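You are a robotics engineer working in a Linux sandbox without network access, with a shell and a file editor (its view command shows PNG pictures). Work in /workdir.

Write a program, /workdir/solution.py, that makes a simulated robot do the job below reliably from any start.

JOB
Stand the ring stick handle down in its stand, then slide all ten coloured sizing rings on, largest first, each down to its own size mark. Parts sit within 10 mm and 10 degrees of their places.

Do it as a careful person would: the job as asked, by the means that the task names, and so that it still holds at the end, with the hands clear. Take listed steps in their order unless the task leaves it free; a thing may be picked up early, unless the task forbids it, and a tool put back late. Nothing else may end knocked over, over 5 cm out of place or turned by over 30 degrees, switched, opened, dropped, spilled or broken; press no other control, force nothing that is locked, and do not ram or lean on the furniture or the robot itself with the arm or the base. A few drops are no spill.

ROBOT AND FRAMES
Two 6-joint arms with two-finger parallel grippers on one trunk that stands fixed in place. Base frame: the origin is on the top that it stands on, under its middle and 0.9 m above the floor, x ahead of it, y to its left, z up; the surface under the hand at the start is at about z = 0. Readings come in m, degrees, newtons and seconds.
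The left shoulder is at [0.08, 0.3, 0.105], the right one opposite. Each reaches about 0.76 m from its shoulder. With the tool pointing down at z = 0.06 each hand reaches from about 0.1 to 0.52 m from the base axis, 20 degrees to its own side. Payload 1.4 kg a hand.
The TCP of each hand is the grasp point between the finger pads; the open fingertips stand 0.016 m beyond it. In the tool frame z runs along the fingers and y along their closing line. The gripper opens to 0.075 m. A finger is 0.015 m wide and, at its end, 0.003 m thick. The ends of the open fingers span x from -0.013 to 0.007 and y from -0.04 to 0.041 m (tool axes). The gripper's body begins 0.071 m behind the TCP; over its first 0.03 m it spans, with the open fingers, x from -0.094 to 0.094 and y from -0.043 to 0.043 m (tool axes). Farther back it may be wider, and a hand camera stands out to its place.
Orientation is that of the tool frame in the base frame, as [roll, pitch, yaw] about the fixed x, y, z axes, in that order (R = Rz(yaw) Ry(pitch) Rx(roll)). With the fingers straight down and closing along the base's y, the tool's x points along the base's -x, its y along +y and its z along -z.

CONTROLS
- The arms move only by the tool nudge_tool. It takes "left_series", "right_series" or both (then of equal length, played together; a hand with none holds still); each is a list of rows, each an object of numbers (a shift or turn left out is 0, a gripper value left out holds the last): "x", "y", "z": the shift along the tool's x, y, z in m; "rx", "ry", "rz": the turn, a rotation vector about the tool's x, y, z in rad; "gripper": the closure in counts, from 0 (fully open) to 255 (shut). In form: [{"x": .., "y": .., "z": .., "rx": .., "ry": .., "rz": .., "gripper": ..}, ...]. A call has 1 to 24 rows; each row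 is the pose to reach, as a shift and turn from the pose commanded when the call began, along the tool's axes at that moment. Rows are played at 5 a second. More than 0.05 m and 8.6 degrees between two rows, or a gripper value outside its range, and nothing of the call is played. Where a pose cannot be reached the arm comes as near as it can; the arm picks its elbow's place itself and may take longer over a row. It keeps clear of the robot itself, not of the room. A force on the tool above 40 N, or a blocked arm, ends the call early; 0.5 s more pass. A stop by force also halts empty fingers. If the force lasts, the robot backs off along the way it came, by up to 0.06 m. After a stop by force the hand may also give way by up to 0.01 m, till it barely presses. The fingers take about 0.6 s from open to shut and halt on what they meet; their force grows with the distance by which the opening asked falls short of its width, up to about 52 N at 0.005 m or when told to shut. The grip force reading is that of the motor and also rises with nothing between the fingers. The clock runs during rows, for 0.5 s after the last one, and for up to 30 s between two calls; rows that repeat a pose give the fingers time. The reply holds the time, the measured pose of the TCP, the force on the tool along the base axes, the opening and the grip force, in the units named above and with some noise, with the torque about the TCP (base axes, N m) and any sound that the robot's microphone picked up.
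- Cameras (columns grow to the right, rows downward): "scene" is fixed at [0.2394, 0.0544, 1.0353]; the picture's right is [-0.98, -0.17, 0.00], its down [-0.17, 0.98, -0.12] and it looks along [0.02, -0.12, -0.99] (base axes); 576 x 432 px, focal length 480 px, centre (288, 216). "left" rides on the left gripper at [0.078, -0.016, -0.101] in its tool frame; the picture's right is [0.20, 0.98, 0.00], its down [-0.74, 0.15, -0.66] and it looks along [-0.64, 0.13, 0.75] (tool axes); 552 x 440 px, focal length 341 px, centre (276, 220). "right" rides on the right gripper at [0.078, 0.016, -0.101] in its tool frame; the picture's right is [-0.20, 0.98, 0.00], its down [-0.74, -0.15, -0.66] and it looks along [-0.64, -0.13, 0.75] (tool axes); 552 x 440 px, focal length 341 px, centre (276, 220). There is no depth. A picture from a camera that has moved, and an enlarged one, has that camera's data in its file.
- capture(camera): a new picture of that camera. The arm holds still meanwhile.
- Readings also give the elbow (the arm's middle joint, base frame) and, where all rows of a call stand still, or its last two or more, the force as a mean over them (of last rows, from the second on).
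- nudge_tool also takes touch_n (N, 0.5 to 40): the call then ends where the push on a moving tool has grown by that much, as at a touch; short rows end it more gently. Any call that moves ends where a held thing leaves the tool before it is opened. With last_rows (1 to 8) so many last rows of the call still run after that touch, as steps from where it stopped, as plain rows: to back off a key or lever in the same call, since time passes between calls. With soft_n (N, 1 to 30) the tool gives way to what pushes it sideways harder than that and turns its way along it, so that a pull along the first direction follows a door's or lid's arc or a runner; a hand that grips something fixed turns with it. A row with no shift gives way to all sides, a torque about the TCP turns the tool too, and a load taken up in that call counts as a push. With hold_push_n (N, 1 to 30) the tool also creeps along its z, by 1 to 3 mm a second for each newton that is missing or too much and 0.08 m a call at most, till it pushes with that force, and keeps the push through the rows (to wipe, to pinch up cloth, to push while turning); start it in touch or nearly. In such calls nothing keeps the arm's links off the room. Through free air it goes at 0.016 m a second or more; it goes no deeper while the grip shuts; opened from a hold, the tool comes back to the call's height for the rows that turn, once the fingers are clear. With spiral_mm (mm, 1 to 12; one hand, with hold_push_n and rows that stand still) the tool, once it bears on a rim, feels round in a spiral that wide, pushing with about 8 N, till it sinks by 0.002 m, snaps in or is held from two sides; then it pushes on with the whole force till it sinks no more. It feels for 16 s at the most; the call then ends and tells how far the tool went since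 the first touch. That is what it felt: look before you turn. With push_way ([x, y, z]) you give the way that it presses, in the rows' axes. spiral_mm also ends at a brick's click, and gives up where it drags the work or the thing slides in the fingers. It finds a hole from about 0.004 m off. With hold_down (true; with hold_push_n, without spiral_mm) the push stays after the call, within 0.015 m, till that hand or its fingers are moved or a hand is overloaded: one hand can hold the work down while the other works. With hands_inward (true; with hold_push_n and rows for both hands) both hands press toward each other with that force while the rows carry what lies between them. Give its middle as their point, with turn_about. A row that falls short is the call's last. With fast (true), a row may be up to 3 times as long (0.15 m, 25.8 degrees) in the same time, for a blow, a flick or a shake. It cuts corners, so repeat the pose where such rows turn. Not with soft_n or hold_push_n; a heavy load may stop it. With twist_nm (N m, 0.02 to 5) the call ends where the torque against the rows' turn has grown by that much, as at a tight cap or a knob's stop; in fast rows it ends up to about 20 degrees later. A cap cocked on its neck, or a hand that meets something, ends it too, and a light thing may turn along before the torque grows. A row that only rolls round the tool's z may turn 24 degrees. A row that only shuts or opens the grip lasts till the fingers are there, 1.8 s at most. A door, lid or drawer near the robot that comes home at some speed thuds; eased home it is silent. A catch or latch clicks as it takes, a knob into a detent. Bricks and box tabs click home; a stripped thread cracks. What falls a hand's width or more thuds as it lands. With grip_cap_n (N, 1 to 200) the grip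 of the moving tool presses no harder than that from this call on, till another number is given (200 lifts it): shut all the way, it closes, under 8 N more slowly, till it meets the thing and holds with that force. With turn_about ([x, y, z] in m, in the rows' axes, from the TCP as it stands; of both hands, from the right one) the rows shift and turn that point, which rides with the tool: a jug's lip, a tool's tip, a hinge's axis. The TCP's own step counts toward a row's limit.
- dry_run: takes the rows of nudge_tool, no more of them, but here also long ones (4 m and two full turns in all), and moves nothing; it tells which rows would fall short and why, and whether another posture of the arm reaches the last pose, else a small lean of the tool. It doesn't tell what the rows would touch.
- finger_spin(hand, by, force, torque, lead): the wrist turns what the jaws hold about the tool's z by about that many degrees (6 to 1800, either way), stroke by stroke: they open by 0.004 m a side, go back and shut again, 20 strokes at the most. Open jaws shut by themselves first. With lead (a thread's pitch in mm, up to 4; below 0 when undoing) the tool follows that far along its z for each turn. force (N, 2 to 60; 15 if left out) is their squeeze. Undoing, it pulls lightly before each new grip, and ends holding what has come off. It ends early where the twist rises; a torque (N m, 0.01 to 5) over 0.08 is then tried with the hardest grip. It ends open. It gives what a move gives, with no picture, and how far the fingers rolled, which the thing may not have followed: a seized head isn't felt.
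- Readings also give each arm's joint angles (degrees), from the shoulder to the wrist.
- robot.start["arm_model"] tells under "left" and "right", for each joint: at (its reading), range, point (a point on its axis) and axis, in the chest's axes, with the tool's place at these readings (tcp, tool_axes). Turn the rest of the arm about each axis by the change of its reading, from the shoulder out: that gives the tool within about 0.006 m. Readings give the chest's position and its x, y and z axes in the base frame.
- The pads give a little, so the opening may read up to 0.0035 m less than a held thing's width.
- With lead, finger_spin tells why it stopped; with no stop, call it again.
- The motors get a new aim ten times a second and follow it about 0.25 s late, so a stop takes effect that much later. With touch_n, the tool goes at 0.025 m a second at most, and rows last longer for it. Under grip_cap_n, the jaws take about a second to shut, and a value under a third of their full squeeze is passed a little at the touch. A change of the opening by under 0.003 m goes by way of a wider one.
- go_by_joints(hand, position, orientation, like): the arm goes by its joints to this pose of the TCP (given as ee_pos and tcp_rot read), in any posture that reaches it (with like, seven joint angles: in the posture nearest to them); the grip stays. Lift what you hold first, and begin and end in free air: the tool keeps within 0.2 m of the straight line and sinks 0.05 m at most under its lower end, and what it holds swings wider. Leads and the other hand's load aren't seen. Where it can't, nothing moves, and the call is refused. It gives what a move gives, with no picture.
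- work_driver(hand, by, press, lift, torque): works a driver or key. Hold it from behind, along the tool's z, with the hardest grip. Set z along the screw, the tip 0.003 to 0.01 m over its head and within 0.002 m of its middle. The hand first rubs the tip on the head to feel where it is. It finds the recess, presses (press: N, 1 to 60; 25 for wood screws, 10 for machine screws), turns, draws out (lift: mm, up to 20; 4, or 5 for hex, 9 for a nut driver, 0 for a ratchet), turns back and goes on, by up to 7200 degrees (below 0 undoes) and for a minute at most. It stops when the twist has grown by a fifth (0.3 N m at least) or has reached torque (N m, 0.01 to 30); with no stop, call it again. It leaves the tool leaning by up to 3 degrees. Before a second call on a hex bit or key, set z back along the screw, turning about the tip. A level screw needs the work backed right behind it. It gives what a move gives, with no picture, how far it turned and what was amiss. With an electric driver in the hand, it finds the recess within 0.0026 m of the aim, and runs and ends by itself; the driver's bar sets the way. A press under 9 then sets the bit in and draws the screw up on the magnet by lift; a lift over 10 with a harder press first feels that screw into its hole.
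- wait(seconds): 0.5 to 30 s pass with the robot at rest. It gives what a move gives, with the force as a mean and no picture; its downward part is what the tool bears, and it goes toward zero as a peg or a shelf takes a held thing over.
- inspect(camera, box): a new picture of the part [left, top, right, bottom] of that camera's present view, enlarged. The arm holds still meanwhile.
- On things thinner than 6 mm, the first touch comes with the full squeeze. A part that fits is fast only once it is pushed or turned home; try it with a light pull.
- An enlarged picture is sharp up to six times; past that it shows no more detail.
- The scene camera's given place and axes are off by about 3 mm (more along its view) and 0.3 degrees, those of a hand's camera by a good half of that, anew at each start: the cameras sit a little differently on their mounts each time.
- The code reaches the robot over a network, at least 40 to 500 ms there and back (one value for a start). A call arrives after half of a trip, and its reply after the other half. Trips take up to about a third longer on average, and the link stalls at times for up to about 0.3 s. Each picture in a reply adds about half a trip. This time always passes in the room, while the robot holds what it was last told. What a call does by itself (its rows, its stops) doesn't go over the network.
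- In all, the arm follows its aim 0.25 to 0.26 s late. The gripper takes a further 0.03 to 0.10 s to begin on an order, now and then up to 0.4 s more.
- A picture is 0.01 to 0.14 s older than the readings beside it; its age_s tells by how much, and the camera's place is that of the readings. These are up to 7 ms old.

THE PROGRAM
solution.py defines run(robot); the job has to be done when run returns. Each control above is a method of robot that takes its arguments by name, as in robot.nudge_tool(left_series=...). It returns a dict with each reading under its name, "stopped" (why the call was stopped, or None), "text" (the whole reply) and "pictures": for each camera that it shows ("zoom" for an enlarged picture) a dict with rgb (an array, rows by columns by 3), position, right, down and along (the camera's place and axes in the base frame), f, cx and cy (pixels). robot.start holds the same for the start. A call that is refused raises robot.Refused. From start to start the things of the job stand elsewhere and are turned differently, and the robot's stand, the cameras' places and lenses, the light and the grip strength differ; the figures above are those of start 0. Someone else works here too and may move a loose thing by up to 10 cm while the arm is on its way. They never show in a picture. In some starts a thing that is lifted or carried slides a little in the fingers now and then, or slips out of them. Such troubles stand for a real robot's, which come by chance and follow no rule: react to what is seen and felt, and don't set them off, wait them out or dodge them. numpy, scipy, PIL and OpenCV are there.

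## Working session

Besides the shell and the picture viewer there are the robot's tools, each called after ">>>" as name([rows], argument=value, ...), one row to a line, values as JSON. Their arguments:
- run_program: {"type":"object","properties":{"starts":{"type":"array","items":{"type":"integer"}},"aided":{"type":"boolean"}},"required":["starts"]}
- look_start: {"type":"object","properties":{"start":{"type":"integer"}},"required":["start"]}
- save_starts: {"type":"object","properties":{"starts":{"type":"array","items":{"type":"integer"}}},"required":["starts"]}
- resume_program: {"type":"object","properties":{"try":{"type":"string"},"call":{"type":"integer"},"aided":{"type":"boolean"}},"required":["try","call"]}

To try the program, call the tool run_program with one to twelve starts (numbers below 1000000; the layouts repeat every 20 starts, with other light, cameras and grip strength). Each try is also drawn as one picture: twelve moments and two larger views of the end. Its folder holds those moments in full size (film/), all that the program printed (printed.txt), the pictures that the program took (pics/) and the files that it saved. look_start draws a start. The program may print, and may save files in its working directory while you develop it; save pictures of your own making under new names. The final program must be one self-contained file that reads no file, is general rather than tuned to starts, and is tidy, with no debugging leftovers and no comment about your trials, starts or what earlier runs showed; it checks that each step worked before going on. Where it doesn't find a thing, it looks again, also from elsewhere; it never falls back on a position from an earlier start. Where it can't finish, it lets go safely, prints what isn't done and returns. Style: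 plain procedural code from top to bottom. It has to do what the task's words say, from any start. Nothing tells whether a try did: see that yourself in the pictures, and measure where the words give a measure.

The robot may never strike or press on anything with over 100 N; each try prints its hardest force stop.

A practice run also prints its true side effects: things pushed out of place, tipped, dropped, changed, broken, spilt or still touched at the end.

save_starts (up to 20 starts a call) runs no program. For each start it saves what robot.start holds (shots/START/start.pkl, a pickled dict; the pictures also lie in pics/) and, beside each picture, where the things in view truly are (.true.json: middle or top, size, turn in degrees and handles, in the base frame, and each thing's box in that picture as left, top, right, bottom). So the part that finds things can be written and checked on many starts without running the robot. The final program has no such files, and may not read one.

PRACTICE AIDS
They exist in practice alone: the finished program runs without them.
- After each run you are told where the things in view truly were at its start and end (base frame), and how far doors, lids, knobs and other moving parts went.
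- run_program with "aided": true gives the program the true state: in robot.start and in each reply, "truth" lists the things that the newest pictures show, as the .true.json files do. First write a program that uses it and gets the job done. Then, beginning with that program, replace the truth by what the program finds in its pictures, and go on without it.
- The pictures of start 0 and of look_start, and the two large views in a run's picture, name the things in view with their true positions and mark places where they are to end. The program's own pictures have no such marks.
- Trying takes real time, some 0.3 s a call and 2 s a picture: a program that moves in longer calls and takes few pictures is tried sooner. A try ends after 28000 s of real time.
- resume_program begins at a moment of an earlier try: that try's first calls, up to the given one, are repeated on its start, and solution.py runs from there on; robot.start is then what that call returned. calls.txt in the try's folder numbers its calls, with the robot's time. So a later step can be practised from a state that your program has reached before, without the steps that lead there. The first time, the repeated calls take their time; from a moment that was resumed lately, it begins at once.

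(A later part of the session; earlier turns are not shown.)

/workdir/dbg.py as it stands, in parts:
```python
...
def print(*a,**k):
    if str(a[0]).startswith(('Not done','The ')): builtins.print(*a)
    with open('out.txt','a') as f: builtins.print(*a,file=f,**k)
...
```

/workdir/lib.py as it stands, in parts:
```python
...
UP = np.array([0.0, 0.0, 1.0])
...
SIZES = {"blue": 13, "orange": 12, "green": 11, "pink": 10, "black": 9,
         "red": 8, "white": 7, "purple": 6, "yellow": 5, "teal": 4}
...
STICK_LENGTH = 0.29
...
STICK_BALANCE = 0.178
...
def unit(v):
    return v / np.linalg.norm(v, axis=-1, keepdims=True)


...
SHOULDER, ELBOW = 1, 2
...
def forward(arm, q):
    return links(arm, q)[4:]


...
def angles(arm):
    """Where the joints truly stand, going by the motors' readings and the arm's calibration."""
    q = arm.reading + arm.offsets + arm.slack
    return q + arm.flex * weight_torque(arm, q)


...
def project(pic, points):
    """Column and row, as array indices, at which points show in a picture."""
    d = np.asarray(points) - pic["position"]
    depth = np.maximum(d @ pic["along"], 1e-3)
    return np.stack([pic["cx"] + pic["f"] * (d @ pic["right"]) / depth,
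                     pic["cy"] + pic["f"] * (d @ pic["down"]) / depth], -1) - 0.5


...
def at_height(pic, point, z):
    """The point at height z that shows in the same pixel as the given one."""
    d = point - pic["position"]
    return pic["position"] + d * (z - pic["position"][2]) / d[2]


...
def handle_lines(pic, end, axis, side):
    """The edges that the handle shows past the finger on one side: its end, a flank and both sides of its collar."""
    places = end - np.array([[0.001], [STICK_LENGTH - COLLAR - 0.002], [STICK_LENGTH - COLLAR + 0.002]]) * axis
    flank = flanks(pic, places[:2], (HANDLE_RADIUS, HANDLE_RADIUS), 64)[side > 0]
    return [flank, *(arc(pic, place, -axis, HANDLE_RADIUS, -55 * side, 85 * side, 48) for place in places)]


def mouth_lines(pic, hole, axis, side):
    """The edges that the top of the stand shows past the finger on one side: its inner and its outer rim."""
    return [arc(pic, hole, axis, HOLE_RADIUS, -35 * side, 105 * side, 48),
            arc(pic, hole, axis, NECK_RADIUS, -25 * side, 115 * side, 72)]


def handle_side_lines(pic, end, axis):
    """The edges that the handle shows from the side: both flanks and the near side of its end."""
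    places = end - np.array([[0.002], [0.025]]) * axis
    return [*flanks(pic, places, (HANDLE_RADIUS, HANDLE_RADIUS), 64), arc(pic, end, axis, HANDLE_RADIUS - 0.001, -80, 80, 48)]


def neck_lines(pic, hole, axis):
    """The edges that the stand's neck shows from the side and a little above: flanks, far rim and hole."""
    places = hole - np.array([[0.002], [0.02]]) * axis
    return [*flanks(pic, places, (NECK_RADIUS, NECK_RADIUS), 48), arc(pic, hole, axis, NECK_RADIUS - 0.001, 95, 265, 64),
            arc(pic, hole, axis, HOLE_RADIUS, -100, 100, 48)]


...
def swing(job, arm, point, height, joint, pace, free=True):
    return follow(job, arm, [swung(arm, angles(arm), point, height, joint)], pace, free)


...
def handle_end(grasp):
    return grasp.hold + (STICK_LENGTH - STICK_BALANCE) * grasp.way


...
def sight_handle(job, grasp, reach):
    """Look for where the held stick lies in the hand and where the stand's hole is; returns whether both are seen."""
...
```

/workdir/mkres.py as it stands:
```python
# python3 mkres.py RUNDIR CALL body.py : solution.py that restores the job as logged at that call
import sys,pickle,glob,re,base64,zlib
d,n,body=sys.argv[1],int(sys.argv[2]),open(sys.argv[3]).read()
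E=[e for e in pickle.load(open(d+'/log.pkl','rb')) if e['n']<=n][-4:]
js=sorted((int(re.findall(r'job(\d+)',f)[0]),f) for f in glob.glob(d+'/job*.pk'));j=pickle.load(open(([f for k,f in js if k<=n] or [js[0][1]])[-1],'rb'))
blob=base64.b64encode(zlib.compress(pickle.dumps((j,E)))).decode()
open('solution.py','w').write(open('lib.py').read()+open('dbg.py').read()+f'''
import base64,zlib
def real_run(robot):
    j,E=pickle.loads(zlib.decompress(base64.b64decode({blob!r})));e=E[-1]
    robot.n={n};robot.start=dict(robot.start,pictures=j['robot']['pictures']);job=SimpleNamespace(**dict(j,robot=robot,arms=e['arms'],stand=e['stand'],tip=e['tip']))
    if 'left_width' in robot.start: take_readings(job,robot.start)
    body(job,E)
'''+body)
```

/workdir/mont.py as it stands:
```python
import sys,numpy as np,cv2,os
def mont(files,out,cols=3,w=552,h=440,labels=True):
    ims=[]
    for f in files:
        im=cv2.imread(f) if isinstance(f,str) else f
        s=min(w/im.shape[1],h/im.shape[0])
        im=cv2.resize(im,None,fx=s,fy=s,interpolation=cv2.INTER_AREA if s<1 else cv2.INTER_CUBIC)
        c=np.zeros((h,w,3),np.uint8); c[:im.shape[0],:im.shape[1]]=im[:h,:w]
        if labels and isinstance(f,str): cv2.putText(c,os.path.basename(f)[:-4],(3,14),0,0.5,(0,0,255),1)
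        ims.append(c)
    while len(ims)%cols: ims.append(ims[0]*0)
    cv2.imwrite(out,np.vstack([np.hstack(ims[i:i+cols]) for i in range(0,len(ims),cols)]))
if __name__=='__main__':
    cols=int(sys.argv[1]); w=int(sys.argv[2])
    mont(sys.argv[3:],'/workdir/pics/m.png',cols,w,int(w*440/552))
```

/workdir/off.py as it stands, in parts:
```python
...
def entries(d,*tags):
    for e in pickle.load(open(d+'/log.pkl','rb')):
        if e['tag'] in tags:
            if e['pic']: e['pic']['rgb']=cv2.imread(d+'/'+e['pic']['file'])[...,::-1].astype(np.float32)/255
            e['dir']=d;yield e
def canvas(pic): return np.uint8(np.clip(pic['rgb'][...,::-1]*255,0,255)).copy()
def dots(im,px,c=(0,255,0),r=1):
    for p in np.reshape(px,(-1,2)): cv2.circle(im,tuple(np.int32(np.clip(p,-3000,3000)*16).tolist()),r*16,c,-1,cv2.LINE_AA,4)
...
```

View /workdir/pics/m.png

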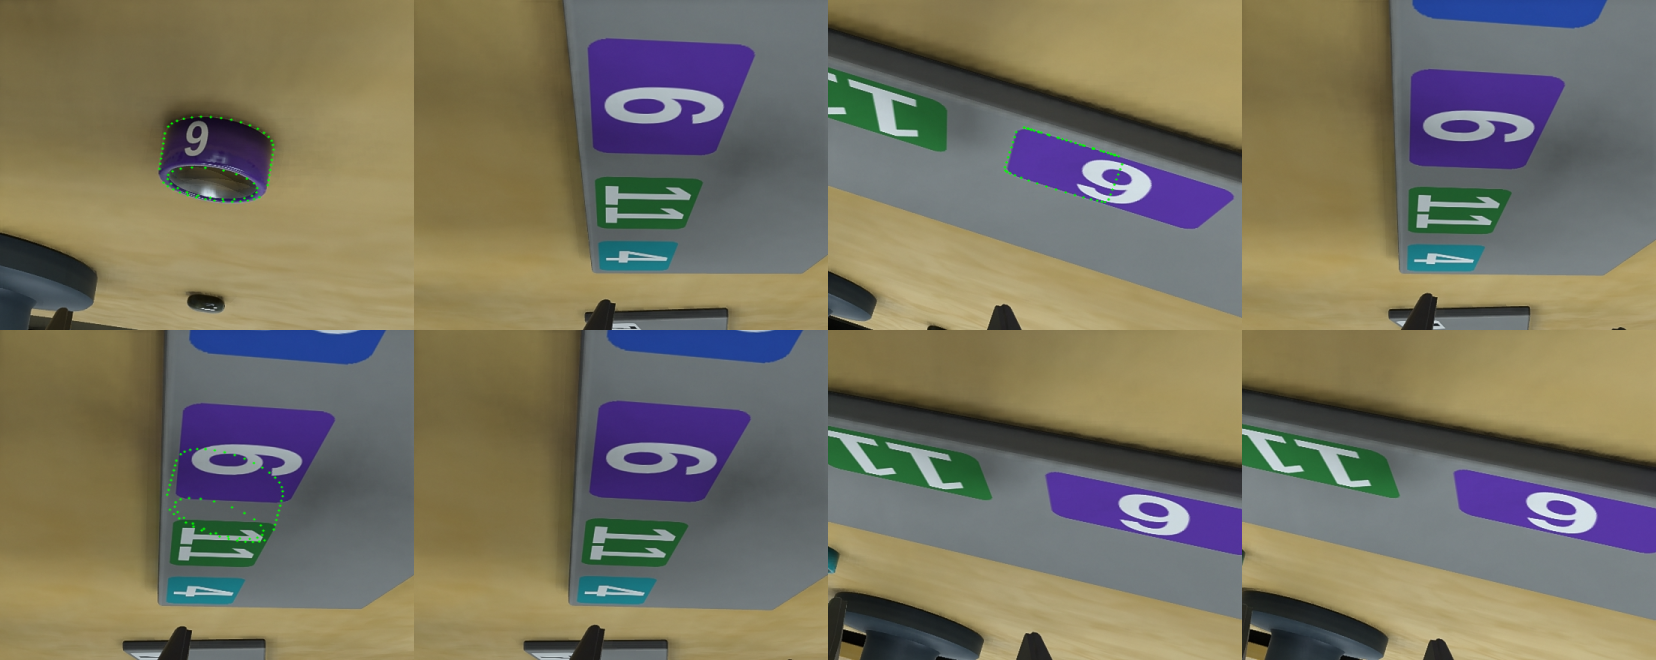

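>>> run_program(starts=[71,60,61,62,64,66], aided=true)

```text
start 71: the program ran to its end; ended at 1226 s after 545 calls; force stops 0; side effects: none; picture: runs/029_start71/film.png
truly, at the start (base frame, m): ring stick stand middle [0.385, 0.271, 0.03], turned 8.0 degrees; ring stick middle [0.487, 0.064, 0.01], turned 90.0 degrees; black sizing ring middle [0.263, 0.36, 0.01], turned -121.0 degrees; blue sizing ring middle [0.449, 0.167, 0.004], turned -137.0 degrees; purple sizing ring middle [0.345, 0.121, 0.004], turned 145.0 degrees; green sizing ring middle [0.237, 0.27, 0.01], turned -82.0 degrees; white sizing ring middle [0.415, -0.205, 0.004], turned -113.0 degrees; orange sizing ring middle [0.3, 0.049, 0.004], turned 90.0 degrees; yellow sizing ring middle [0.266, -0.23, 0.004], turned -169.0 degrees; red sizing ring middle [0.316, -0.005, 0.004], turned 115.0 degrees; pink sizing ring middle [0.22, 0.059, 0.01], turned 99.0 degrees; stone bead middle [0.507, 0.228, 0.003], turned -94.0 degrees; ring size board middle [0.251, 0.278, 0.003], turned -88.0 degrees; wire nippers handle middle [0.555, 0.376, 0.007], turned to 20.0 degrees (shut 20.0, open 0.0); wire nippers middle [0.575, 0.345, 0.007], turned -142.0 degrees; chain-nose pliers handle middle [0.584, -0.251, 0.005], turned to 34.0 degrees (shut 34.0, open 0.0)
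truly, at the end (base frame, m): ring stick stand middle [0.385, 0.271, 0.03], turned 8.0 degrees; ring stick middle [0.386, 0.271, 0.157], turned -157.0 degrees; black sizing ring middle [0.386, 0.271, 0.18], turned -164.0 degrees; blue sizing ring middle [0.386, 0.271, 0.125], turned -134.0 degrees; purple sizing ring middle [0.386, 0.271, 0.221], turned 166.0 degrees; green sizing ring middle [0.386, 0.271, 0.153], turned -104.0 degrees; teal sizing ring middle [0.386, 0.271, 0.249], turned -133.0 degrees; white sizing ring middle [0.386, 0.271, 0.207], turned -60.0 degrees; orange sizing ring middle [0.386, 0.271, 0.138], turned 136.0 degrees; yellow sizing ring middle [0.386, 0.271, 0.235], turned -104.0 degrees; red sizing ring middle [0.386, 0.271, 0.193], turned 166.0 degrees; pink sizing ring middle [0.386, 0.271, 0.166], turned 150.0 degrees; steel bench block middle [0.33, 0.6, 0.01], turned -82.0 degrees; bench brush middle [0.341, -0.512, 0.008], turned 5.0 degrees; ring size board middle [0.252, 0.278, 0.003], turned -88.0 degrees; polishing cloth middle [0.344, -0.656, 0.009], its own corners [[0.28, -0.606, 0.005], [0.277, -0.688, 0.001], [0.425, -0.721, 0.001], [0.388, -0.571, 0.001]], 67% lying open
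truly, parts that move: wire nippers handle turns from 20 (shut) to 0 (open) degrees: 20 at the start, 20 to 20 on the way, 20 at the end; chain-nose pliers handle turns from 34 (shut) to 0 (open) degrees: 34 at the start, 34 to 34 on the way, 34 at the end

start 60: the program ran to its end; ended at 1159 s after 535 calls; force stops 0; side effects: none; picture: runs/029_start60/film.png
truly, at the start (base frame, m): ring stick stand middle [0.35, 0.085, 0.03], turned -100.0 degrees; ring stick middle [0.487, -0.036, 0.01], turned 90.0 degrees; black sizing ring middle [0.453, 0.231, 0.004], turned 115.0 degrees; blue sizing ring middle [0.45, 0.179, 0.004], turned 158.0 degrees; purple sizing ring middle [0.459, 0.124, 0.004], turned 56.0 degrees; green sizing ring middle [0.21, 0.166, 0.01], turned 33.0 degrees; teal sizing ring middle [0.326, -0.147, 0.004], turned 75.0 degrees; white sizing ring middle [0.311, -0.078, 0.004], turned 143.0 degrees; orange sizing ring middle [0.489, -0.103, 0.004], turned 159.0 degrees; yellow sizing ring middle [0.325, -0.321, 0.004], turned 13.0 degrees; red sizing ring middle [0.301, -0.006, 0.004], turned -164.0 degrees; pink sizing ring middle [0.244, -0.202, 0.01], turned -164.0 degrees; brass wire spool middle [0.502, 0.37, 0.011], turned -90.0 degrees; wire nippers handle middle [0.555, 0.276, 0.007], turned to 20.0 degrees (shut 20.0, open 0.0); wire nippers middle [0.575, 0.245, 0.007], turned -142.0 degrees; wrapped bead ring middle [0.455, 0.487, 0.004], turned -90.0 degrees
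truly, at the end (base frame, m): ring stick stand middle [0.35, 0.085, 0.03], turned -100.0 degrees; ring stick middle [0.35, 0.085, 0.157], turned -77.0 degrees; black sizing ring middle [0.35, 0.085, 0.181], turned 96.0 degrees; blue sizing ring middle [0.35, 0.085, 0.126], turned 141.0 degrees; purple sizing ring middle [0.35, 0.085, 0.221], turned 51.0 degrees; green sizing ring middle [0.35, 0.085, 0.151], turned 81.0 degrees; teal sizing ring middle [0.35, 0.085, 0.248], turned 96.0 degrees; white sizing ring middle [0.35, 0.085, 0.207], turned 156.0 degrees; orange sizing ring middle [0.35, 0.085, 0.138], turned 126.0 degrees; yellow sizing ring middle [0.35, 0.085, 0.235], turned 66.0 degrees; red sizing ring middle [0.35, 0.085, 0.193], turned -144.0 degrees; pink sizing ring middle [0.35, 0.085, 0.165], turned -129.0 degrees; ring size board middle [0.21, 0.155, 0.003], turned -100.0 degrees; ring size board middle [0.21, -0.163, 0.003], turned -87.0 degrees
truly, parts that move: wire nippers handle turns from 20 (shut) to 0 (open) degrees: 20 at the start, 20 to 20 on the way, 20 at the end; chain-nose pliers handle turns from 34 (shut) to 0 (open) degrees: 34 at the start, 34 to 34 on the way, 34 at the end; green ring box lid turns from 0 (shut) to 95 (open) degrees: -0 at the start, -0 to -0 on the way, -0 at the end

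start 61: the program ran to its end; ended at 1368 s after 675 calls; force stops 0; side effects: none; picture: runs/029_start61/film.png
truly, at the start (base frame, m): ring stick stand middle [0.337, 0.033, 0.03], turned -141.0 degrees; ring stick middle [0.487, -0.136, 0.01], turned 90.0 degrees; black sizing ring middle [0.311, 0.224, 0.004], turned -36.0 degrees; blue sizing ring middle [0.367, 0.146, 0.004], turned -41.0 degrees; purple sizing ring middle [0.526, -0.02, 0.004], turned 155.0 degrees; green sizing ring middle [0.387, -0.083, 0.004], turned 68.0 degrees; teal sizing ring middle [0.297, -0.177, 0.004], turned 148.0 degrees; white sizing ring middle [0.232, -0.283, 0.01], turned -8.0 degrees; orange sizing ring middle [0.379, -0.187, 0.004], turned 128.0 degrees; red sizing ring middle [0.395, -0.335, 0.004], turned 21.0 degrees; pink sizing ring middle [0.292, -0.096, 0.004], turned 70.0 degrees; brass wire spool middle [0.502, 0.27, 0.011], turned -90.0 degrees; wrapped bead ring middle [0.455, 0.387, 0.004], turned -90.0 degrees; steel bench block middle [0.33, 0.4, 0.01], turned -82.0 degrees; brass wire middle [0.575, -0.28, 0.001]; wire nippers handle middle [0.555, 0.176, 0.007], turned to 20.0 degrees (shut 20.0, open 0.0)
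truly, at the end (base frame, m): ring stick stand middle [0.337, 0.033, 0.03], turned -141.0 degrees; ring stick middle [0.337, 0.033, 0.157], turned 16.0 degrees; black sizing ring middle [0.337, 0.033, 0.181], turned -67.0 degrees; blue sizing ring middle [0.337, 0.033, 0.126], turned -52.0 degrees; purple sizing ring middle [0.337, 0.033, 0.221], turned 173.0 degrees; green sizing ring middle [0.337, 0.033, 0.155], turned 95.0 degrees; teal sizing ring middle [0.337, 0.033, 0.251], turned 168.0 degrees; white sizing ring middle [0.337, 0.033, 0.207], turned 23.0 degrees; orange sizing ring middle [0.337, 0.033, 0.141], turned 145.0 degrees; yellow sizing ring middle [0.337, 0.033, 0.236], turned -41.0 degrees; red sizing ring middle [0.337, 0.033, 0.193], turned 68.0 degrees; pink sizing ring middle [0.337, 0.033, 0.167], turned 83.0 degrees; rawhide mallet middle [0.263, 0.591, 0.019], turned 86.0 degrees; steel bench block middle [0.33, 0.4, 0.01], turned -82.0 degrees; ring size board middle [0.21, -0.23, 0.003], turned -85.0 degrees; bench brush middle [0.341, -0.712, 0.008], turned 5.0 degrees
truly, parts that move: wire nippers handle turns from 20 (shut) to 0 (open) degrees: 20 at the start, 20 to 20 on the way, 20 at the end; chain-nose pliers handle turns from 34 (shut) to 0 (open) degrees: 34 at the start, 34 to 34 on the way, 34 at the end; green ring box lid turns from 0 (shut) to 95 (open) degrees: -0 at the start, -0 to -0 on the way, -0 at the end

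start 62: the program ran to its end; ended at 1225 s after 571 calls; force stops 0; side effects: none; picture: runs/029_start62/film.png
truly, at the start (base frame, m): ring stick stand middle [0.354, 0.066, 0.03], turned 84.0 degrees; ring stick middle [0.487, -0.336, 0.01], turned 90.0 degrees; black sizing ring middle [0.204, -0.04, 0.01], turned 132.0 degrees; blue sizing ring middle [0.399, -0.109, 0.004], turned 125.0 degrees; purple sizing ring middle [0.321, -0.283, 0.004], turned -50.0 degrees; green sizing ring middle [0.478, -0.233, 0.004], turned -65.0 degrees; teal sizing ring middle [0.425, -0.158, 0.004], turned 74.0 degrees; white sizing ring middle [0.423, -0.668, 0.004], turned 141.0 degrees; orange sizing ring middle [0.509, -0.435, 0.004], turned 31.0 degrees; yellow sizing ring middle [0.251, -0.229, 0.009], turned 36.0 degrees; red sizing ring middle [0.417, -0.51, 0.004], turned -41.0 degrees; pink sizing ring middle [0.416, -0.282, 0.004], turned 121.0 degrees; green ring box lid middle [0.42, 0.34, 0.032], turned to -0.0 degrees (shut 0.0, open 95.0); ring box middle [0.42, 0.34, 0.012], turned -90.0 degrees; steel bench block middle [0.33, 0.2, 0.01], turned -82.0 degrees; wrapped bead ring middle [0.455, 0.187, 0.004], turned -90.0 degrees
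truly, at the end (base frame, m): ring stick stand middle [0.354, 0.066, 0.03], turned 84.0 degrees; ring stick middle [0.354, 0.066, 0.157], turned 16.0 degrees; black sizing ring middle [0.354, 0.066, 0.18], turned 158.0 degrees; blue sizing ring middle [0.354, 0.067, 0.124], turned 128.0 degrees; purple sizing ring middle [0.354, 0.066, 0.22], turned -22.0 degrees; green sizing ring middle [0.354, 0.066, 0.151], turned -22.0 degrees; teal sizing ring middle [0.354, 0.066, 0.248], turned 84.0 degrees; white sizing ring middle [0.354, 0.066, 0.207], turned -112.0 degrees; orange sizing ring middle [0.354, 0.067, 0.139], turned 98.0 degrees; yellow sizing ring middle [0.354, 0.066, 0.236], turned 73.0 degrees; red sizing ring middle [0.354, 0.066, 0.193], turned 38.0 degrees; pink sizing ring middle [0.354, 0.066, 0.166], turned 173.0 degrees; ring size board middle [0.226, -0.465, 0.003], turned -90.0 degrees; rawhide mallet middle [0.263, 0.391, 0.019], turned 86.0 degrees; green ring box lid middle [0.42, 0.34, 0.032], turned to -0.0 degrees (shut 0.0, open 95.0)
truly, parts that move: green ring box lid turns from 0 (shut) to 95 (open) degrees: -0 at the start, -0 to -0 on the way, -0 at the end; wire nippers handle turns from 20 (shut) to 0 (open) degrees: 20 at the start, 20 to 20 on the way, 20 at the end; chain-nose pliers handle turns from 34 (shut) to 0 (open) degrees: 34 at the start, 34 to 34 on the way, 34 at the end

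start 64: the program ran to its end; ended at 252 s after 141 calls; force stops 0; side effects: ring stick is still touched; picture: runs/029_start64/film.png
truly, at the start (base frame, m): ring stick stand middle [0.341, 0.127, 0.03], turned -100.0 degrees; ring stick middle [0.487, -0.086, 0.01], turned 90.0 degrees; black sizing ring middle [0.228, 0.243, 0.008], turned -68.0 degrees; blue sizing ring middle [0.325, -0.172, 0.004], turned -118.0 degrees; purple sizing ring middle [0.513, -0.041, 0.004], turned 76.0 degrees; green sizing ring middle [0.455, 0.194, 0.004], turned -167.0 degrees; teal sizing ring middle [0.218, -0.331, 0.01], turned -171.0 degrees; white sizing ring middle [0.205, -0.171, 0.01], turned 19.0 degrees; orange sizing ring middle [0.454, -0.303, 0.004], turned 86.0 degrees; yellow sizing ring middle [0.348, -0.273, 0.004], turned 6.0 degrees; red sizing ring middle [0.308, -0.01, 0.004], turned 85.0 degrees; pink sizing ring middle [0.267, -0.068, 0.004], turned 113.0 degrees; brass wire spool middle [0.502, 0.32, 0.011], turned -90.0 degrees; wrapped bead ring middle [0.455, 0.437, 0.004], turned -90.0 degrees; wire tail middle [0.481, 0.428, 0.0], turned -90.0 degrees; wire nippers handle middle [0.555, 0.226, 0.007], turned to 20.0 degrees (shut 20.0, open 0.0)
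truly, at the end (base frame, m): ring stick stand middle [0.341, 0.127, 0.03], turned -100.0 degrees; ring stick middle [0.34, 0.13, 0.234], turned -102.0 degrees; black sizing ring middle [0.228, 0.243, 0.008], turned -68.0 degrees; blue sizing ring middle [0.325, -0.172, 0.004], turned -118.0 degrees; purple sizing ring middle [0.513, -0.041, 0.004], turned 76.0 degrees; green sizing ring middle [0.455, 0.194, 0.004], turned -167.0 degrees; teal sizing ring middle [0.218, -0.331, 0.01], turned -171.0 degrees; white sizing ring middle [0.205, -0.171, 0.01], turned 19.0 degrees; orange sizing ring middle [0.454, -0.303, 0.004], turned 86.0 degrees; yellow sizing ring middle [0.348, -0.273, 0.004], turned 6.0 degrees; red sizing ring middle [0.308, -0.01, 0.004], turned 85.0 degrees; pink sizing ring middle [0.267, -0.068, 0.004], turned 113.0 degrees; ring size board middle [0.211, 0.108, 0.003], turned -80.0 degrees; stone bead middle [0.507, 0.078, 0.003], turned -94.0 degrees; wire nippers handle middle [0.555, 0.226, 0.007], turned to 20.0 degrees (shut 20.0, open 0.0); brass wire spool middle [0.502, 0.32, 0.011], turned -90.0 degrees
truly, parts that move: wire nippers handle turns from 20 (shut) to 0 (open) degrees: 20 at the start, 20 to 20 on the way, 20 at the end; chain-nose pliers handle turns from 34 (shut) to 0 (open) degrees: 34 at the start, 34 to 34 on the way, 34 at the end; green ring box lid turns from 0 (shut) to 95 (open) degrees: -0 at the start, -0 to -0 on the way, -0 at the end
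                          ~~~~~~~~~~~^^^^^^^^^^^^^^^^^^^^^^^^^^^^^^^^^^^^^^^^^^^^^^^
  File "solution.py", line 737, in fit_outline
    centre, axis, _ = seek_outline(pic, shape, centre, axes, reach, wall)
                      ~~~~~~~~~~~~^^^^^^^^^^^^^^^^^^^^^^^^^^^^^^^^^^^^^^^
  File "solution.py", line 719, in seek_outline
    detail, like = sharp_detail(shrunk(pic["rgb"])), wall and shrunk(wall_likeness(pic["rgb"], wall))
                                ~~~~~~^^^^^^^^^^^^
cv2.error: OpenCV(4.12.0) /io/opencv/modules/imgproc/src/resize.cpp:4211: error: (-215:Assertion failed) inv_scale_x > 0 in function 'resize'

start 66: the program ran to its end; ended at 1766 s after 998 calls; force stops 0; side effects: none; picture: runs/029_start66/film.png
truly, at the start (base frame, m): ring stick stand middle [0.581, 0.204, 0.03], turned 172.0 degrees; ring stick middle [0.487, 0.064, 0.01], turned 90.0 degrees; black sizing ring middle [0.218, 0.094, 0.004], turned 50.0 degrees; blue sizing ring middle [0.344, 0.415, 0.004], turned -140.0 degrees; purple sizing ring middle [0.332, -0.005, 0.004], turned 112.0 degrees; green sizing ring middle [0.396, 0.007, 0.004], turned 93.0 degrees; teal sizing ring middle [0.323, 0.331, 0.004], turned 47.0 degrees; white sizing ring middle [0.388, -0.101, 0.004], turned -79.0 degrees; orange sizing ring middle [0.438, -0.002, 0.004], turned 89.0 degrees; yellow sizing ring middle [0.289, 0.016, 0.004], turned -139.0 degrees; red sizing ring middle [0.392, 0.113, 0.004], turned -144.0 degrees; pink sizing ring middle [0.313, 0.08, 0.004], turned 95.0 degrees; stone bead middle [0.507, 0.228, 0.003], turned -94.0 degrees; ring size board middle [0.226, 0.265, 0.003], turned -90.0 degrees; wire nippers handle middle [0.555, 0.376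, 0.007], turned to 20.0 degrees (shut 20.0, open 0.0); wire nippers middle [0.575, 0.345, 0.007], turned -142.0 degrees
truly, at the end (base frame, m): ring stick stand middle [0.581, 0.204, 0.03], turned 172.0 degrees; ring stick middle [0.581, 0.204, 0.157], turned -46.0 degrees; black sizing ring middle [0.581, 0.204, 0.179], turned 97.0 degrees; blue sizing ring middle [0.581, 0.204, 0.124], turned -173.0 degrees; purple sizing ring middle [0.581, 0.204, 0.22], turned 157.0 degrees; green sizing ring middle [0.581, 0.204, 0.151], turned 127.0 degrees; teal sizing ring middle [0.581, 0.204, 0.246], turned 36.0 degrees; white sizing ring middle [0.581, 0.204, 0.206], turned -53.0 degrees; orange sizing ring middle [0.581, 0.204, 0.139], turned 142.0 degrees; yellow sizing ring middle [0.581, 0.204, 0.234], turned -113.0 degrees; red sizing ring middle [0.581, 0.204, 0.192], turned -128.0 degrees; pink sizing ring middle [0.581, 0.204, 0.166], turned 127.0 degrees; steel bench block middle [0.33, 0.6, 0.01], turned -82.0 degrees; ring size board middle [0.226, 0.265, 0.003], turned -90.0 degrees; bench brush middle [0.341, -0.512, 0.008], turned 5.0 degrees; polishing cloth middle [0.344, -0.656, 0.009], its own corners [[0.28, -0.606, 0.005], [0.277, -0.688, 0.001], [0.425, -0.721, 0.001], [0.388, -0.571, 0.001]], 67% lying open
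truly, parts that move: wire nippers handle turns from 20 (shut) to 0 (open) degrees: 20 at the start, 20 to 20 on the way, 20 at the end; chain-nose pliers handle turns from 34 (shut) to 0 (open) degrees: 34 at the start, 34 to 34 on the way, 34 at the end
```

```bash
cd /workdir; sh brief.sh runs/029_start* | cut -c1-250
```

```text
runs/029_start60 SURVEY SURVEY 
 stick@127l32 c0.78 hhh sink-13 sink-23 sink-37 sink-48 
 blue@169l45/0 H.8 s on-7 low13 seat6.4 
 orange@202l45/20 H.71 ss on-11 low14 seat3.7 
 green@238l45/20 H.72 ss on-10 low13 seat2.9 
 pink@274l45/8 H.68 s on-9 low17 seat3.6 
 black@306l45/0 H.77 s on-7 low14 seat5.5 
 red@339l45/1 H.72 ss on-11 low17 seat4.4 
 white@374l45/0 H.72 s on-8 low18 seat4.3 
 purple@406l45/3 H.81 sss on-11 low20 seat4.8 
 yellow@444r45/30 H.7 sss on-12 low17 seat4.0 
 teal@486l45/0 H.8 ssss on-11 low9 seat3.9 <END [5, 3, 3, 3, 5, 4, 4, 5, 5, 5]>
runs/029_start61 SURVEY SURVEY 
 stick@128r32 c0.74 hhhhhhh sink0 hhhh sink0 hhh sink0 hhhh sink-16 sink-24 sink-38 sink-48 
 blue@266l45/1 H.78 ss on-11 low16 seat8.4 low7 seat8.3 low7 seat7.8 
 orange@316l40/3 H.76 sss on-9 low14 seat7.7 
 green@356r45/7 H.73 sss on-14 low8 seat7.4 
 pink@401l45/1 H.7 sss on-8 low20 seat7.7 
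 black@438l45/1 H.76 sss on-10 low21 seat6.3 
 red@476r45/10 H.77 sss on-13 low22 seat2.4 
 white@517l45/8 H.71 ss on-10 low13 seat5.6 
 purple@552r45/7 H.83 sss on-11 low12 seat4.5 
 yellow@592l45/8 H.8 sss on-12 low13 seat8.0 
 teal@632l45/1 H.8 sss on-10 low9 seat7.9 <END [5, 6, 7, 5, 5, 4, 4, 5, 6, 8]>
runs/029_start62 SURVEY SURVEY 
 stick@126r32 c0.76 hhh sink-17 sink-23 sink-38 sink-47 
 blue@166l45/3 NOROUTE 
 blue@167l40/5 H.8 ss on-11 low14 seat3.5 
 orange@203r45/20 H.67 ss on-17 low20 seat3.5 
 green@239r45/20 H.7 ss on-15 low18 seat3.2 
 pink@273r45/20 H.77 ss on-13 low18 seat7.5 
 black@307l45/8 H.64 ss on-9 low17 seat3.7 
 red@342r45/20 H.76 ssss on-10 low16 seat2.0 
 white@388r45/20 H.72 ss on-10 low20 seat3.4 
 purple@424l45/0 H.83 sss on-10 low19 seat3.5 
 yellow@466l45/24 H.66 <set down [ 0.26  -0.27   0.004] 0.0> 
 yellow@485l45/0 H.66 ss on-13 low15 seat5.6 
 teal@521l45/2 H.79 ssss on-10 low8 seat5.0 <END [3, 4, 3, 4, 4, 4, 4, 4, 6, 5]>
runs/029_start64 SURVEY SURVEY 
 stick@128r32 c0.6 h <END [-117, -131, -144, -158, -168, -185, -193, -212, -226, -233]>
runs/029_start66 SURVEY SURVEY 
 stick@126l25 c0.81 hhhh sink0 hhhhhhh sink0 hhh sink0 hhhhhhh sink0 hhhhhh sink1 hhhh sink0 hhhh sink0 hhhhhh sink0 <lay stick [0.521 0.064 0.011] [ 1.    -0.009  0.029]> TIP0.06 TIP0.06 SURVEY 
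 stick@511l25 c0.82 hhhhhhh sink-16 sink-23 sink-42 sink-48 
 blue@592l45/45 H.76 sssss on-12 low20 seat3.4 
 orange@642l45/51 H.71 ss on-8 low17 seat6.0 
 green@680l45/45 H.74 ss on-10 low22 seat3.3 
 pink@717l45/45 H.7 sss on-14 low16 seat1.6 
 black@756l45/48 H.67 ss on-6 low19 seat3.4 
 red@794l45/45 H.78 ss on-9 low20 seat3.0 
 white@830l45/48 H.73 ss on-15 low19 seat3.8 
 purple@864l45/45 H.79 ssss on-8 low22 seat1.7 
 yellow@909l45/51 H.71 sss on-14 low24 seat4.3 
 teal@956l45/45 H.8 sss on-13 low20 seat2.6 <END [3, 4, 3, 4, 3, 3, 3, 4, 4, 3]>
runs/029_start71 SURVEY SURVEY 
 stick@128l32 c0.62 hhhh sink-13 sink-23 sink-36 sink-48 
 blue@181l45/3 H.76 s on-12 low13 seat3.5 
 orange@214l45/0 H.67 ss on-8 low18 seat4.1 
 green@252l45/20 H.7 sss on-9 low15 seat7.2 
 pink@289l45/8 H.72 ss on-10 low17 seat4.1 
 black@326l40/16 H.72 ss on-10 low18 seat5.0 
 red@360l45/0 H.7 ss on-9 low19 seat4.6 
 white@396l45/0 H.71 ss on-11 low13 seat4.4 
 purple@430l45/0 H.81 sss on-12 low19 seat5.4 
 yellow@470l45/0 H.75 sss on-8 low13 seat5.3 
 teal@510l45/0 H.82 ss on-10 low10 seat6.3 <END [4, 3, 5, 4, 4, 4, 4, 5, 5, 6]>
```

```bash
cd /workdir && for s in 61 66; do grep -E "handle|neck|sink|line_up|anchor" runs/029_start$s/out.txt | sed -n '/handle/,$p' | sed 's/  */ /g' | cut -c1-110 | head -48; echo; done
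```

```text
 handle 143 [0.8 0.62] [-0.6 0.3 3.4] 0.5 [ 1.5 -2. 0. ] [0.09, 0.38] 0.091
 neck [0.93 0.85] [-1.4 3.9 28. ] [-1.1 3.7 29.5] 0.09 [0.09, 0.38]
 handle 146 [0.81 0.59] [ 0. -0.3 0.8] 0.1 [ 0.7 -1.4 0. ] [0.074, 0.364] 0.075
 neck [0.84 0.79] [ 0.1 0.9 14. ] [ 0.3 0.8 14.5] 0.12 [0.074, 0.364]
 line_up [1. 0.2]
 handle 150 [0.81 0.62] [-0. -0.2 0.5] 0.0 [ 1.6 -1.9 0. ] [0.067, 0.358] 0.068
 neck [0.75 0.78] [0.6 1.1 7.8] [0.7 1.1 7.7] 0.11 [0.067, 0.358]
 line_up [0.7 1.3 1. 1. 1.4 0.5 0.4 0.6 0.9 0.3 0.4 0.6]
 handle 164 [0.81 0.62] [ 0. -0.2 0.4] 0.0 [ 2. -1.5 0. ] [0.067, 0.357] 0.068
 neck [0.75 0.78] [0.9 0.5 7.6] [1.1 0.7 7.5] 0.22 [0.067, 0.357]
 line_up [0.4 0.1]
 handle 167 [0.81 0.62] [-0.1 -0.2 0.3] 0.0 [ 1.5 -2. 0. ] [0.067, 0.358] 0.068
 neck [0.75 0.78] [1. 0.7 7.6] [1.2 0.8 7.7] 0.16 [0.067, 0.358]
 line_up [0.6 2.2 1.6 0.1]
 handle 172 [0.8 0.6] [ 0. -0.2 0.7] 0.0 [ 2.1 -1.6 0. ] [0.067, 0.358] 0.068
 neck [0.74 0.78] [-0.1 0. 7.6] [0. 0.1 7.7] 0.15 [0.067, 0.358]
 line_up [0.8 0.3]
 handle 175 [0.81 0.61] [-0.1 -0.2 0.1] 0.0 [ 1.6 -1.9 0. ] [0.067, 0.358] 0.068
 neck [0.76 0.78] [0.8 0.5 7.9] [0.9 0.6 8. ] 0.14 [0.068, 0.358]
 line_up [0.2]
 sink 0.017 [-0.517 5.321 -0.002]
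 handle 182 [0.8 0.62] [ 0.1 -0.3 0.1] 0.1 [ 0.4 -0.7 0. ] [0.09, 0.381] 0.091
 neck [0.93 0.76] [-1. 2.7 30.8] [-1. 2.5 31.5] 0.1 [0.09, 0.381]
 handle 185 [0.81 0.6 ] [-0.1 0.2 -1. ] 0.0 [ 0.2 -1.6 0. ] [0.074, 0.365] 0.074
 neck [0.93 0.83] [-1.4 2.8 15.4] [-1.5 3. 14.6] 0.01 [0.074, 0.365]
 line_up [3.6 0.5]
 handle 189 [0.8 0.6] [-0.4 0.2 -2. ] 0.2 [ 0.8 -1.7 0. ] [0.066, 0.357] 0.064
 neck [0.76 0.82] [0.9 0.4 6.4] [1.1 0.4 6.8] 0.08 [0.066, 0.357]
 line_up [0.4 0.2]
 handle 192 [0.8 0.59] [-0.1 0.2 -0.1] 0.2 [ 0.7 -1.5 0. ] [0.066, 0.357] 0.067
 neck [0.77 0.82] [0.9 0.3 6.9] [1. 0.4 6.8] 0.11 [0.066, 0.357]
 line_up [0.3]
 sink 0.017 [-0.575 6.625 0.216]
 handle 199 [0.81 0.59] [ 0. -0.3 -0.4] 0.2 [ 1.4 -1.9 0. ] [0.086, 0.377] 0.087
 neck [0.93 0.9 ] [-1.9 3.2 27.4] [-1.9 3.5 26.7] 0.21 [0.086, 0.377]
 handle 202 [0.83 0.59] [-0.1 -0.2 -0.1] 0.1 [ 0.7 -1. 0. ] [0.075, 0.366] 0.076
 neck [0.92 0.88] [ 0.6 2.1 15.6] [ 0.7 2.2 15.8] 0.12 [0.075, 0.366]
 line_up [1.6 1.4 1.1 0.8 0.5]
 handle 209 [0.8 0.61] [-0.1 -0.1 -0.1] 0.0 [ 0.6 -1.2 0. ] [0.062, 0.353] 0.063
 neck [0.76 0.81] [-0.2 0.2 2.6] [0. 0.3 3.1] 0.23 [0.062, 0.353]
 line_up [0.3]
 sink 0.017 [-1.298 5.843 -0.045]
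 handle 216 [0.8 0.59] [ 0.9 -2.1 -0.4] 1.2 [-0. -0.7 0. ] [0.089, 0.379] 0.089
 neck [0.92 0.8 ] [ 0.2 -0.6 29.5] [ 0.1 -0.2 28.5] 0.19 [0.089, 0.379]
 handle 219 [0.82 0.63] [ 0.2 -0.5 1.6] 0.1 [ 0.1 -0.7 0. ] [0.073, 0.363] 0.074
 neck [0.8 0.78] [ 0.2 1.5 12.7] [ 0.3 1.5 13.1] 0.08 [0.073, 0.363]
 line_up [1.2 1.1 1.1 0.6 1.4 0.7 1.8 1.2 2.8 3.1 2.4 0.8]
 handle 234 [0.81 0.62] [ 0.1 -0.2 0.5] 0.0 [ 1.3 -1.9 0. ] [0.063, 0.354] 0.064

 handle 143 [0.76 0.62] [ 0.5 -0.1 -0.7] 1.2 [-2.7 1.1 0. ] [0.088, 0.379] 0.085
 neck [0.9 0.83] [ 3. 0.1 25.9] [ 2.3 -0.3 28.4] 0.11 [0.088, 0.379]
 handle 146 [0.78 0.66] [ 0.6 0.5 -1.6] 0.2 [-2.4 1.4 0. ] [0.067, 0.358] 0.066
 neck [0.82 0.73] [0.1 1.6 7.5] [0.1 1.6 7.4] 0.09 [0.067, 0.358]
 line_up [2.1 1.7 1.5 0.9 1.7 2.7 3.1 0.3]
 handle 156 [0.78 0.68] [ 0.3 0.2 -0.8] 0.1 [-2.5 1. 0. ] [0.065, 0.355] 0.064
 neck [0.75 0.79] [-0.2 0.8 5. ] [-0.3 0.8 5.3] 0.05 [0.065, 0.355]
 line_up [1.2 0.7 0.7 0.6 0.5 1.8 1.2 0.1]
 handle 165 [0.78 0.68] [ 0.4 0.3 -1.5] 0.0 [-2.3 0.7 0. ] [0.065, 0.355] 0.064
 neck [0.76 0.8 ] [0.5 0. 5.6] [0.6 0.1 5.3] 0.0 [0.065, 0.355]
 line_up [0.4]
 sink 0.017 [ 3.155 4.225 -0.421]
 handle 172 [0.79 0.58] [ 0.3 0.2 -1.6] 0.1 [-2.6 1.7 0. ] [0.087, 0.378] 0.086
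 neck [0.91 0.74] [ 3.5 -0.6 27.9] [ 3.3 -0.5 27.9] 0.17 [0.087, 0.378]
 handle 175 [0.79 0.62] [ 0.5 0.2 -1.4] 0.0 [-2.9 1.7 0. ] [0.076, 0.367] 0.075
 neck [0.92 0.79] [ 1.6 0.7 16.5] [ 1.5 0.7 16.5] 0.14 [0.076, 0.367]
 line_up [1.5 1.5 2.4 0.9 0.5]
 handle 182 [0.8 0.6] [ 0.5 0.3 -1.3] 0.1 [-2.6 1.6 0. ] [0.068, 0.359] 0.068
 neck [0.92 0.84] [ 2.2 -1.1 8.9] [ 2. -1. 8.9] 0.15 [0.068, 0.359]
 line_up [1.5 1.4 0.7 0.3 0.3 0.1]
 handle 190 [0.8 0.59] [ 0.5 0.3 -1.7] 0.1 [-2.9 1.5 0. ] [0.068, 0.359] 0.067
 neck [0.92 0.84] [ 2. -0.8 8.7] [ 1.9 -0.8 8.8] 0.17 [0.068, 0.359]
 line_up [1.3 1.4 1. 0.7 2.2 1.9 0.6 1.3 0.8 2.2 1. 1.5]
 handle 205 [0.78 0.68] [ 0.4 0.2 -1.2] 0.1 [-2.5 0.8 0. ] [0.066, 0.357] 0.066
 neck [0.92 0.85] [ 0.1 -0. 6.9] [-0. 0. 6.9] 0.12 [0.066, 0.357]
 line_up [0.6 0.7 0.8 1.5 1.7 0.3 0.6 0.5 1.2 2. 0.9 0.9]
 handle 219 [0.78 0.67] [ 0.3 0.2 -0.9] 0.0 [-2.4 1. 0. ] [0.064, 0.356] 0.065
 neck [0.9 0.86] [ 1.8 -0.9 5.5] [ 1.8 -0.8 5.3] 0.07 [0.064, 0.356]
 line_up [1.5 1.2 1.4 0.6 0.2]
 handle 225 [0.79 0.71] [ 0.2 0.1 -0.5] 0.0 [-2.4 1. 0. ] [0.063, 0.354] 0.063
 neck [0.83 0.83] [ 0.4 -0.3 3.8] [ 0.3 -0.4 4.3] 0.0 [0.063, 0.354]
 line_up [0.2]
 sink 0.017 [ 3.029 1.549 -0.297]
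 handle 232 [0.79 0.64] [ 0.2 0.2 -1.5] 0.1 [-2.8 0.7 0. ] [0.086, 0.377] 0.085
 neck [0.91 0.84] [ 0.3 2.5 26.7] [ 0.4 2.6 26.3] 0.03 [0.086, 0.377]
 handle 235 [0.81 0.62] [ 0.4 0.3 -1.4] 0.0 [-2.5 1.2 0. ] [0.078, 0.369] 0.077
 neck [0.91 0.72] [ 2. 1.1 18.2] [ 1.9 1. 18.7] 0.03 [0.078, 0.369]
 line_up [1.9 1.9 1.6 1.3 3. 0.5]
 handle 243 [0.77 0.77] [ 0.3 0.3 -0.9] 0.1 [-2.4 1.9 0. ] [0.06, 0.351] 0.06
 neck [0.75 0.79] [ 0.3 -0.3 0.8] [ 0.3 -0.2 0.8] 0.08 [0.06, 0.351]
 line_up [0.3]
 sink 0.017 [6.407 3.652 0.156]
 handle 250 [0.8 0.61] [ 0.3 0.2 -1.7] 0.2 [-3.3 2. 0. ] [0.09, 0.381] 0.089
 neck [0.88 0.74] [ 2.4 0.5 30.7] [ 2.3 0.6 30.4] 0.15 [0.09, 0.381]
 handle 253 [0.8 0.63] [ 0.5 0.2 -1.3] 0.1 [-2.4 1.8 0. ] [0.071, 0.363] 0.071
 neck [0.88 0.8 ] [ 0.8 1.3 12.4] [ 0.8 1.4 12.2] 0.05 [0.071, 0.363]
 line_up [1.9 1.8 2.3 3.6 1.1 1.2 1.1 1.3 1.5 1.9 1.3 1.4]
 handle 268 [0.78 0.49] [ 0.2 0.2 -0.8] 0.1 [-2.8 2. 0. ] [0.067, 0.358] 0.067
```

```bash
cd /workdir && cat > hn.py <<'E'
from off import *
import sys
A=[];B=[]
for a in sys.argv[1:]:
  d,n=a.split(':');n=int(n);d=glob.glob('runs/'+d)[0]
  for e in entries(d,'handle','neck'):
    if e['n'] not in (n,n+1): continue
    p=e['pic'];arm=max(e['arms'],key=lambda a:a.weight);end,way,hole=e['fit'];im=canvas(dict(p,rgb=p['rgb']**.6))
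    c=project(p,hole);S=2
    im=cv2.resize(cv2.getRectSubPix(im,(240,240),tuple(c)),None,fx=S,fy=S,interpolation=cv2.INTER_CUBIC);T=lambda L:(project(p,np.vstack(L))[::4]-c+120)*S-.5
    if e['tag']=='handle': dots(im,T(handle_lines(p,end,way,arm.side)));dots(im,T(mouth_lines(p,hole,UP,arm.side)),(0,0,255));A.append(im)
    else: dots(im,T(handle_side_lines(p,end,way)));dots(im,T(neck_lines(p,hole,UP)),(0,0,255));B.append(im)
    print(a,e['tag'],unit(hole-p['position']),np.linalg.norm(hole-p['position']).round(2),(end-hole)*1e3)
mont.mont(A+B,'pics/m.png',len(A),480,480)
E
```

```text
(no output)
```

```bash
cd /workdir && python3 hn.py 029_start61:209 029_start66:243 029_start66:225
```

```text
029_start61:209 handle [-0.176  0.165 -0.97 ] 0.24 [ 0.066 -0.037  3.946]
029_start61:209 neck [ 0.84  -0.433 -0.326] 0.28 [-3.52   2.395  4.441]
029_start66:243 handle [ 0.2    0.22  -0.955] 0.23 [ 0.073 -0.528  1.938]
029_start66:243 neck [ 0.72   0.673 -0.171] 0.46 [-6.066 -5.988  2.261]
029_start66:225 handle [ 0.172  0.225 -0.959] 0.24 [ 0.078 -0.785  5.782]
029_start66:225 neck [ 0.47   0.867 -0.168] 0.43 [-2.439 -5.558  5.23 ]
```

View /workdir/pics/m.png

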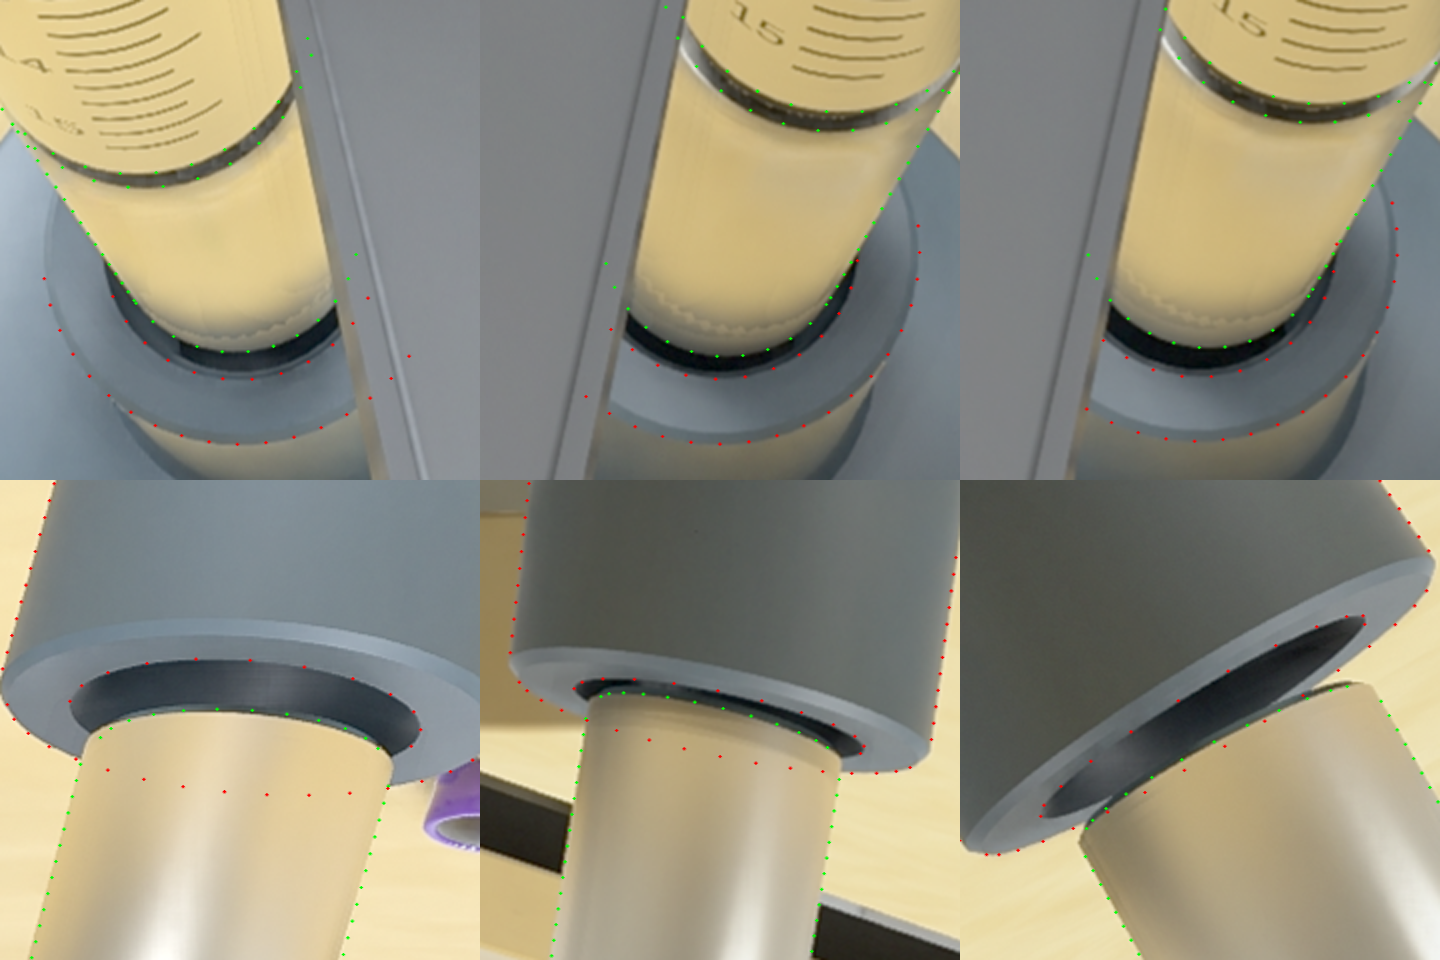

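```bash
cd /workdir && cat > b2.py <<'E'
def body(job,E):
    e=E[-2];job.tip=None;job.loose=list(SIZES)
    arm=max(job.arms,key=lambda a:a.weight);end,way,hole=e['fit'];tcp,axes=forward(arm,angles(arm))
    g=SimpleNamespace(arm=arm,way=way@axes,hole=at_height(e['pic'],hole,e['hole'][2]));g.hold=(end-tcp)@axes-(STICK_LENGTH-STICK_BALANCE)*g.way
    def snap(t):
        sight_handle(job,g,.004)
        print('ST',t,job.robot.n,arm.reading.round(2),(arm.command-arm.reading).round(2),forward(arm,angles(arm))[1]@g.way,TRUTH['ring stick']['tilt'])
    snap('start')
    for h in (-.001,-.002,-.003,-.004,-.006,-.01):
        swing(job,arm,handle_end(g),g.hole[2]+h,SHOULDER,.08,free=False);snap(h)
E
python3 mkres.py runs/029_start66 244 b2.py
```

```text
(no output)
```

>>> resume_program(try="029_start66", call=244, aided=true)

```text
start 66: the program ran to its end; ended at 422 s after 20 calls; force stops 0; side effects: ring stick is still touched; picture: runs/030_start66/film.png
truly, at the start (base frame, m): ring stick stand middle [0.581, 0.204, 0.03], turned 172.0 degrees; ring stick middle [0.487, 0.064, 0.01], turned 90.0 degrees; black sizing ring middle [0.218, 0.094, 0.004], turned 50.0 degrees; blue sizing ring middle [0.344, 0.415, 0.004], turned -140.0 degrees; purple sizing ring middle [0.332, -0.005, 0.004], turned 112.0 degrees; green sizing ring middle [0.396, 0.007, 0.004], turned 93.0 degrees; teal sizing ring middle [0.323, 0.331, 0.004], turned 47.0 degrees; white sizing ring middle [0.388, -0.101, 0.004], turned -79.0 degrees; orange sizing ring middle [0.438, -0.002, 0.004], turned 89.0 degrees; yellow sizing ring middle [0.289, 0.016, 0.004], turned -139.0 degrees; red sizing ring middle [0.392, 0.113, 0.004], turned -144.0 degrees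; pink sizing ring middle [0.313, 0.08, 0.004], turned 95.0 degrees; stone bead middle [0.507, 0.228, 0.003], turned -94.0 degrees; ring size board middle [0.226, 0.265, 0.003], turned -90.0 degrees; wire nippers handle middle [0.555, 0.376, 0.007], turned to 20.0 degrees (shut 20.0, open 0.0); wire nippers middle [0.575, 0.345, 0.007], turned -142.0 degrees
truly, at the end (base frame, m): ring stick stand middle [0.581, 0.204, 0.03], turned 172.0 degrees; ring stick middle [0.586, 0.198, 0.205], turned -42.0 degrees; blue sizing ring middle [0.344, 0.415, 0.004], turned -140.0 degrees; teal sizing ring middle [0.323, 0.331, 0.004], turned 47.0 degrees; white sizing ring middle [0.388, -0.101, 0.004], turned -79.0 degrees; red sizing ring middle [0.392, 0.113, 0.004], turned -144.0 degrees; pink sizing ring middle [0.313, 0.08, 0.004], turned 95.0 degrees; stone bead middle [0.507, 0.228, 0.003], turned -94.0 degrees; ring size board middle [0.226, -0.065, 0.003], turned -90.0 degrees; wire nippers middle [0.575, 0.345, 0.007], turned -142.0 degrees; wire nippers handle middle [0.555, 0.376, 0.007], turned to 20.0 degrees (shut 20.0, open 0.0); threaded bead middle [0.597, 0.006, 0.003], turned -8.0 degrees; brass wire middle [0.575, -0.08, 0.001]; ring size board middle [0.226, 0.265, 0.003], turned -90.0 degrees; brass wire spool middle [0.502, 0.47, 0.011], turned -90.0 degrees; chain-nose pliers handle middle [0.584, -0.251, 0.005], turned to 34.0 degrees (shut 34.0, open 0.0)
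truly, parts that move: wire nippers handle turns from 20 (shut) to 0 (open) degrees: 20 at the start, 20 to 20 on the way, 20 at the end; chain-nose pliers handle turns from 34 (shut) to 0 (open) degrees: 34 at the start, 34 to 34 on the way, 34 at the end
```

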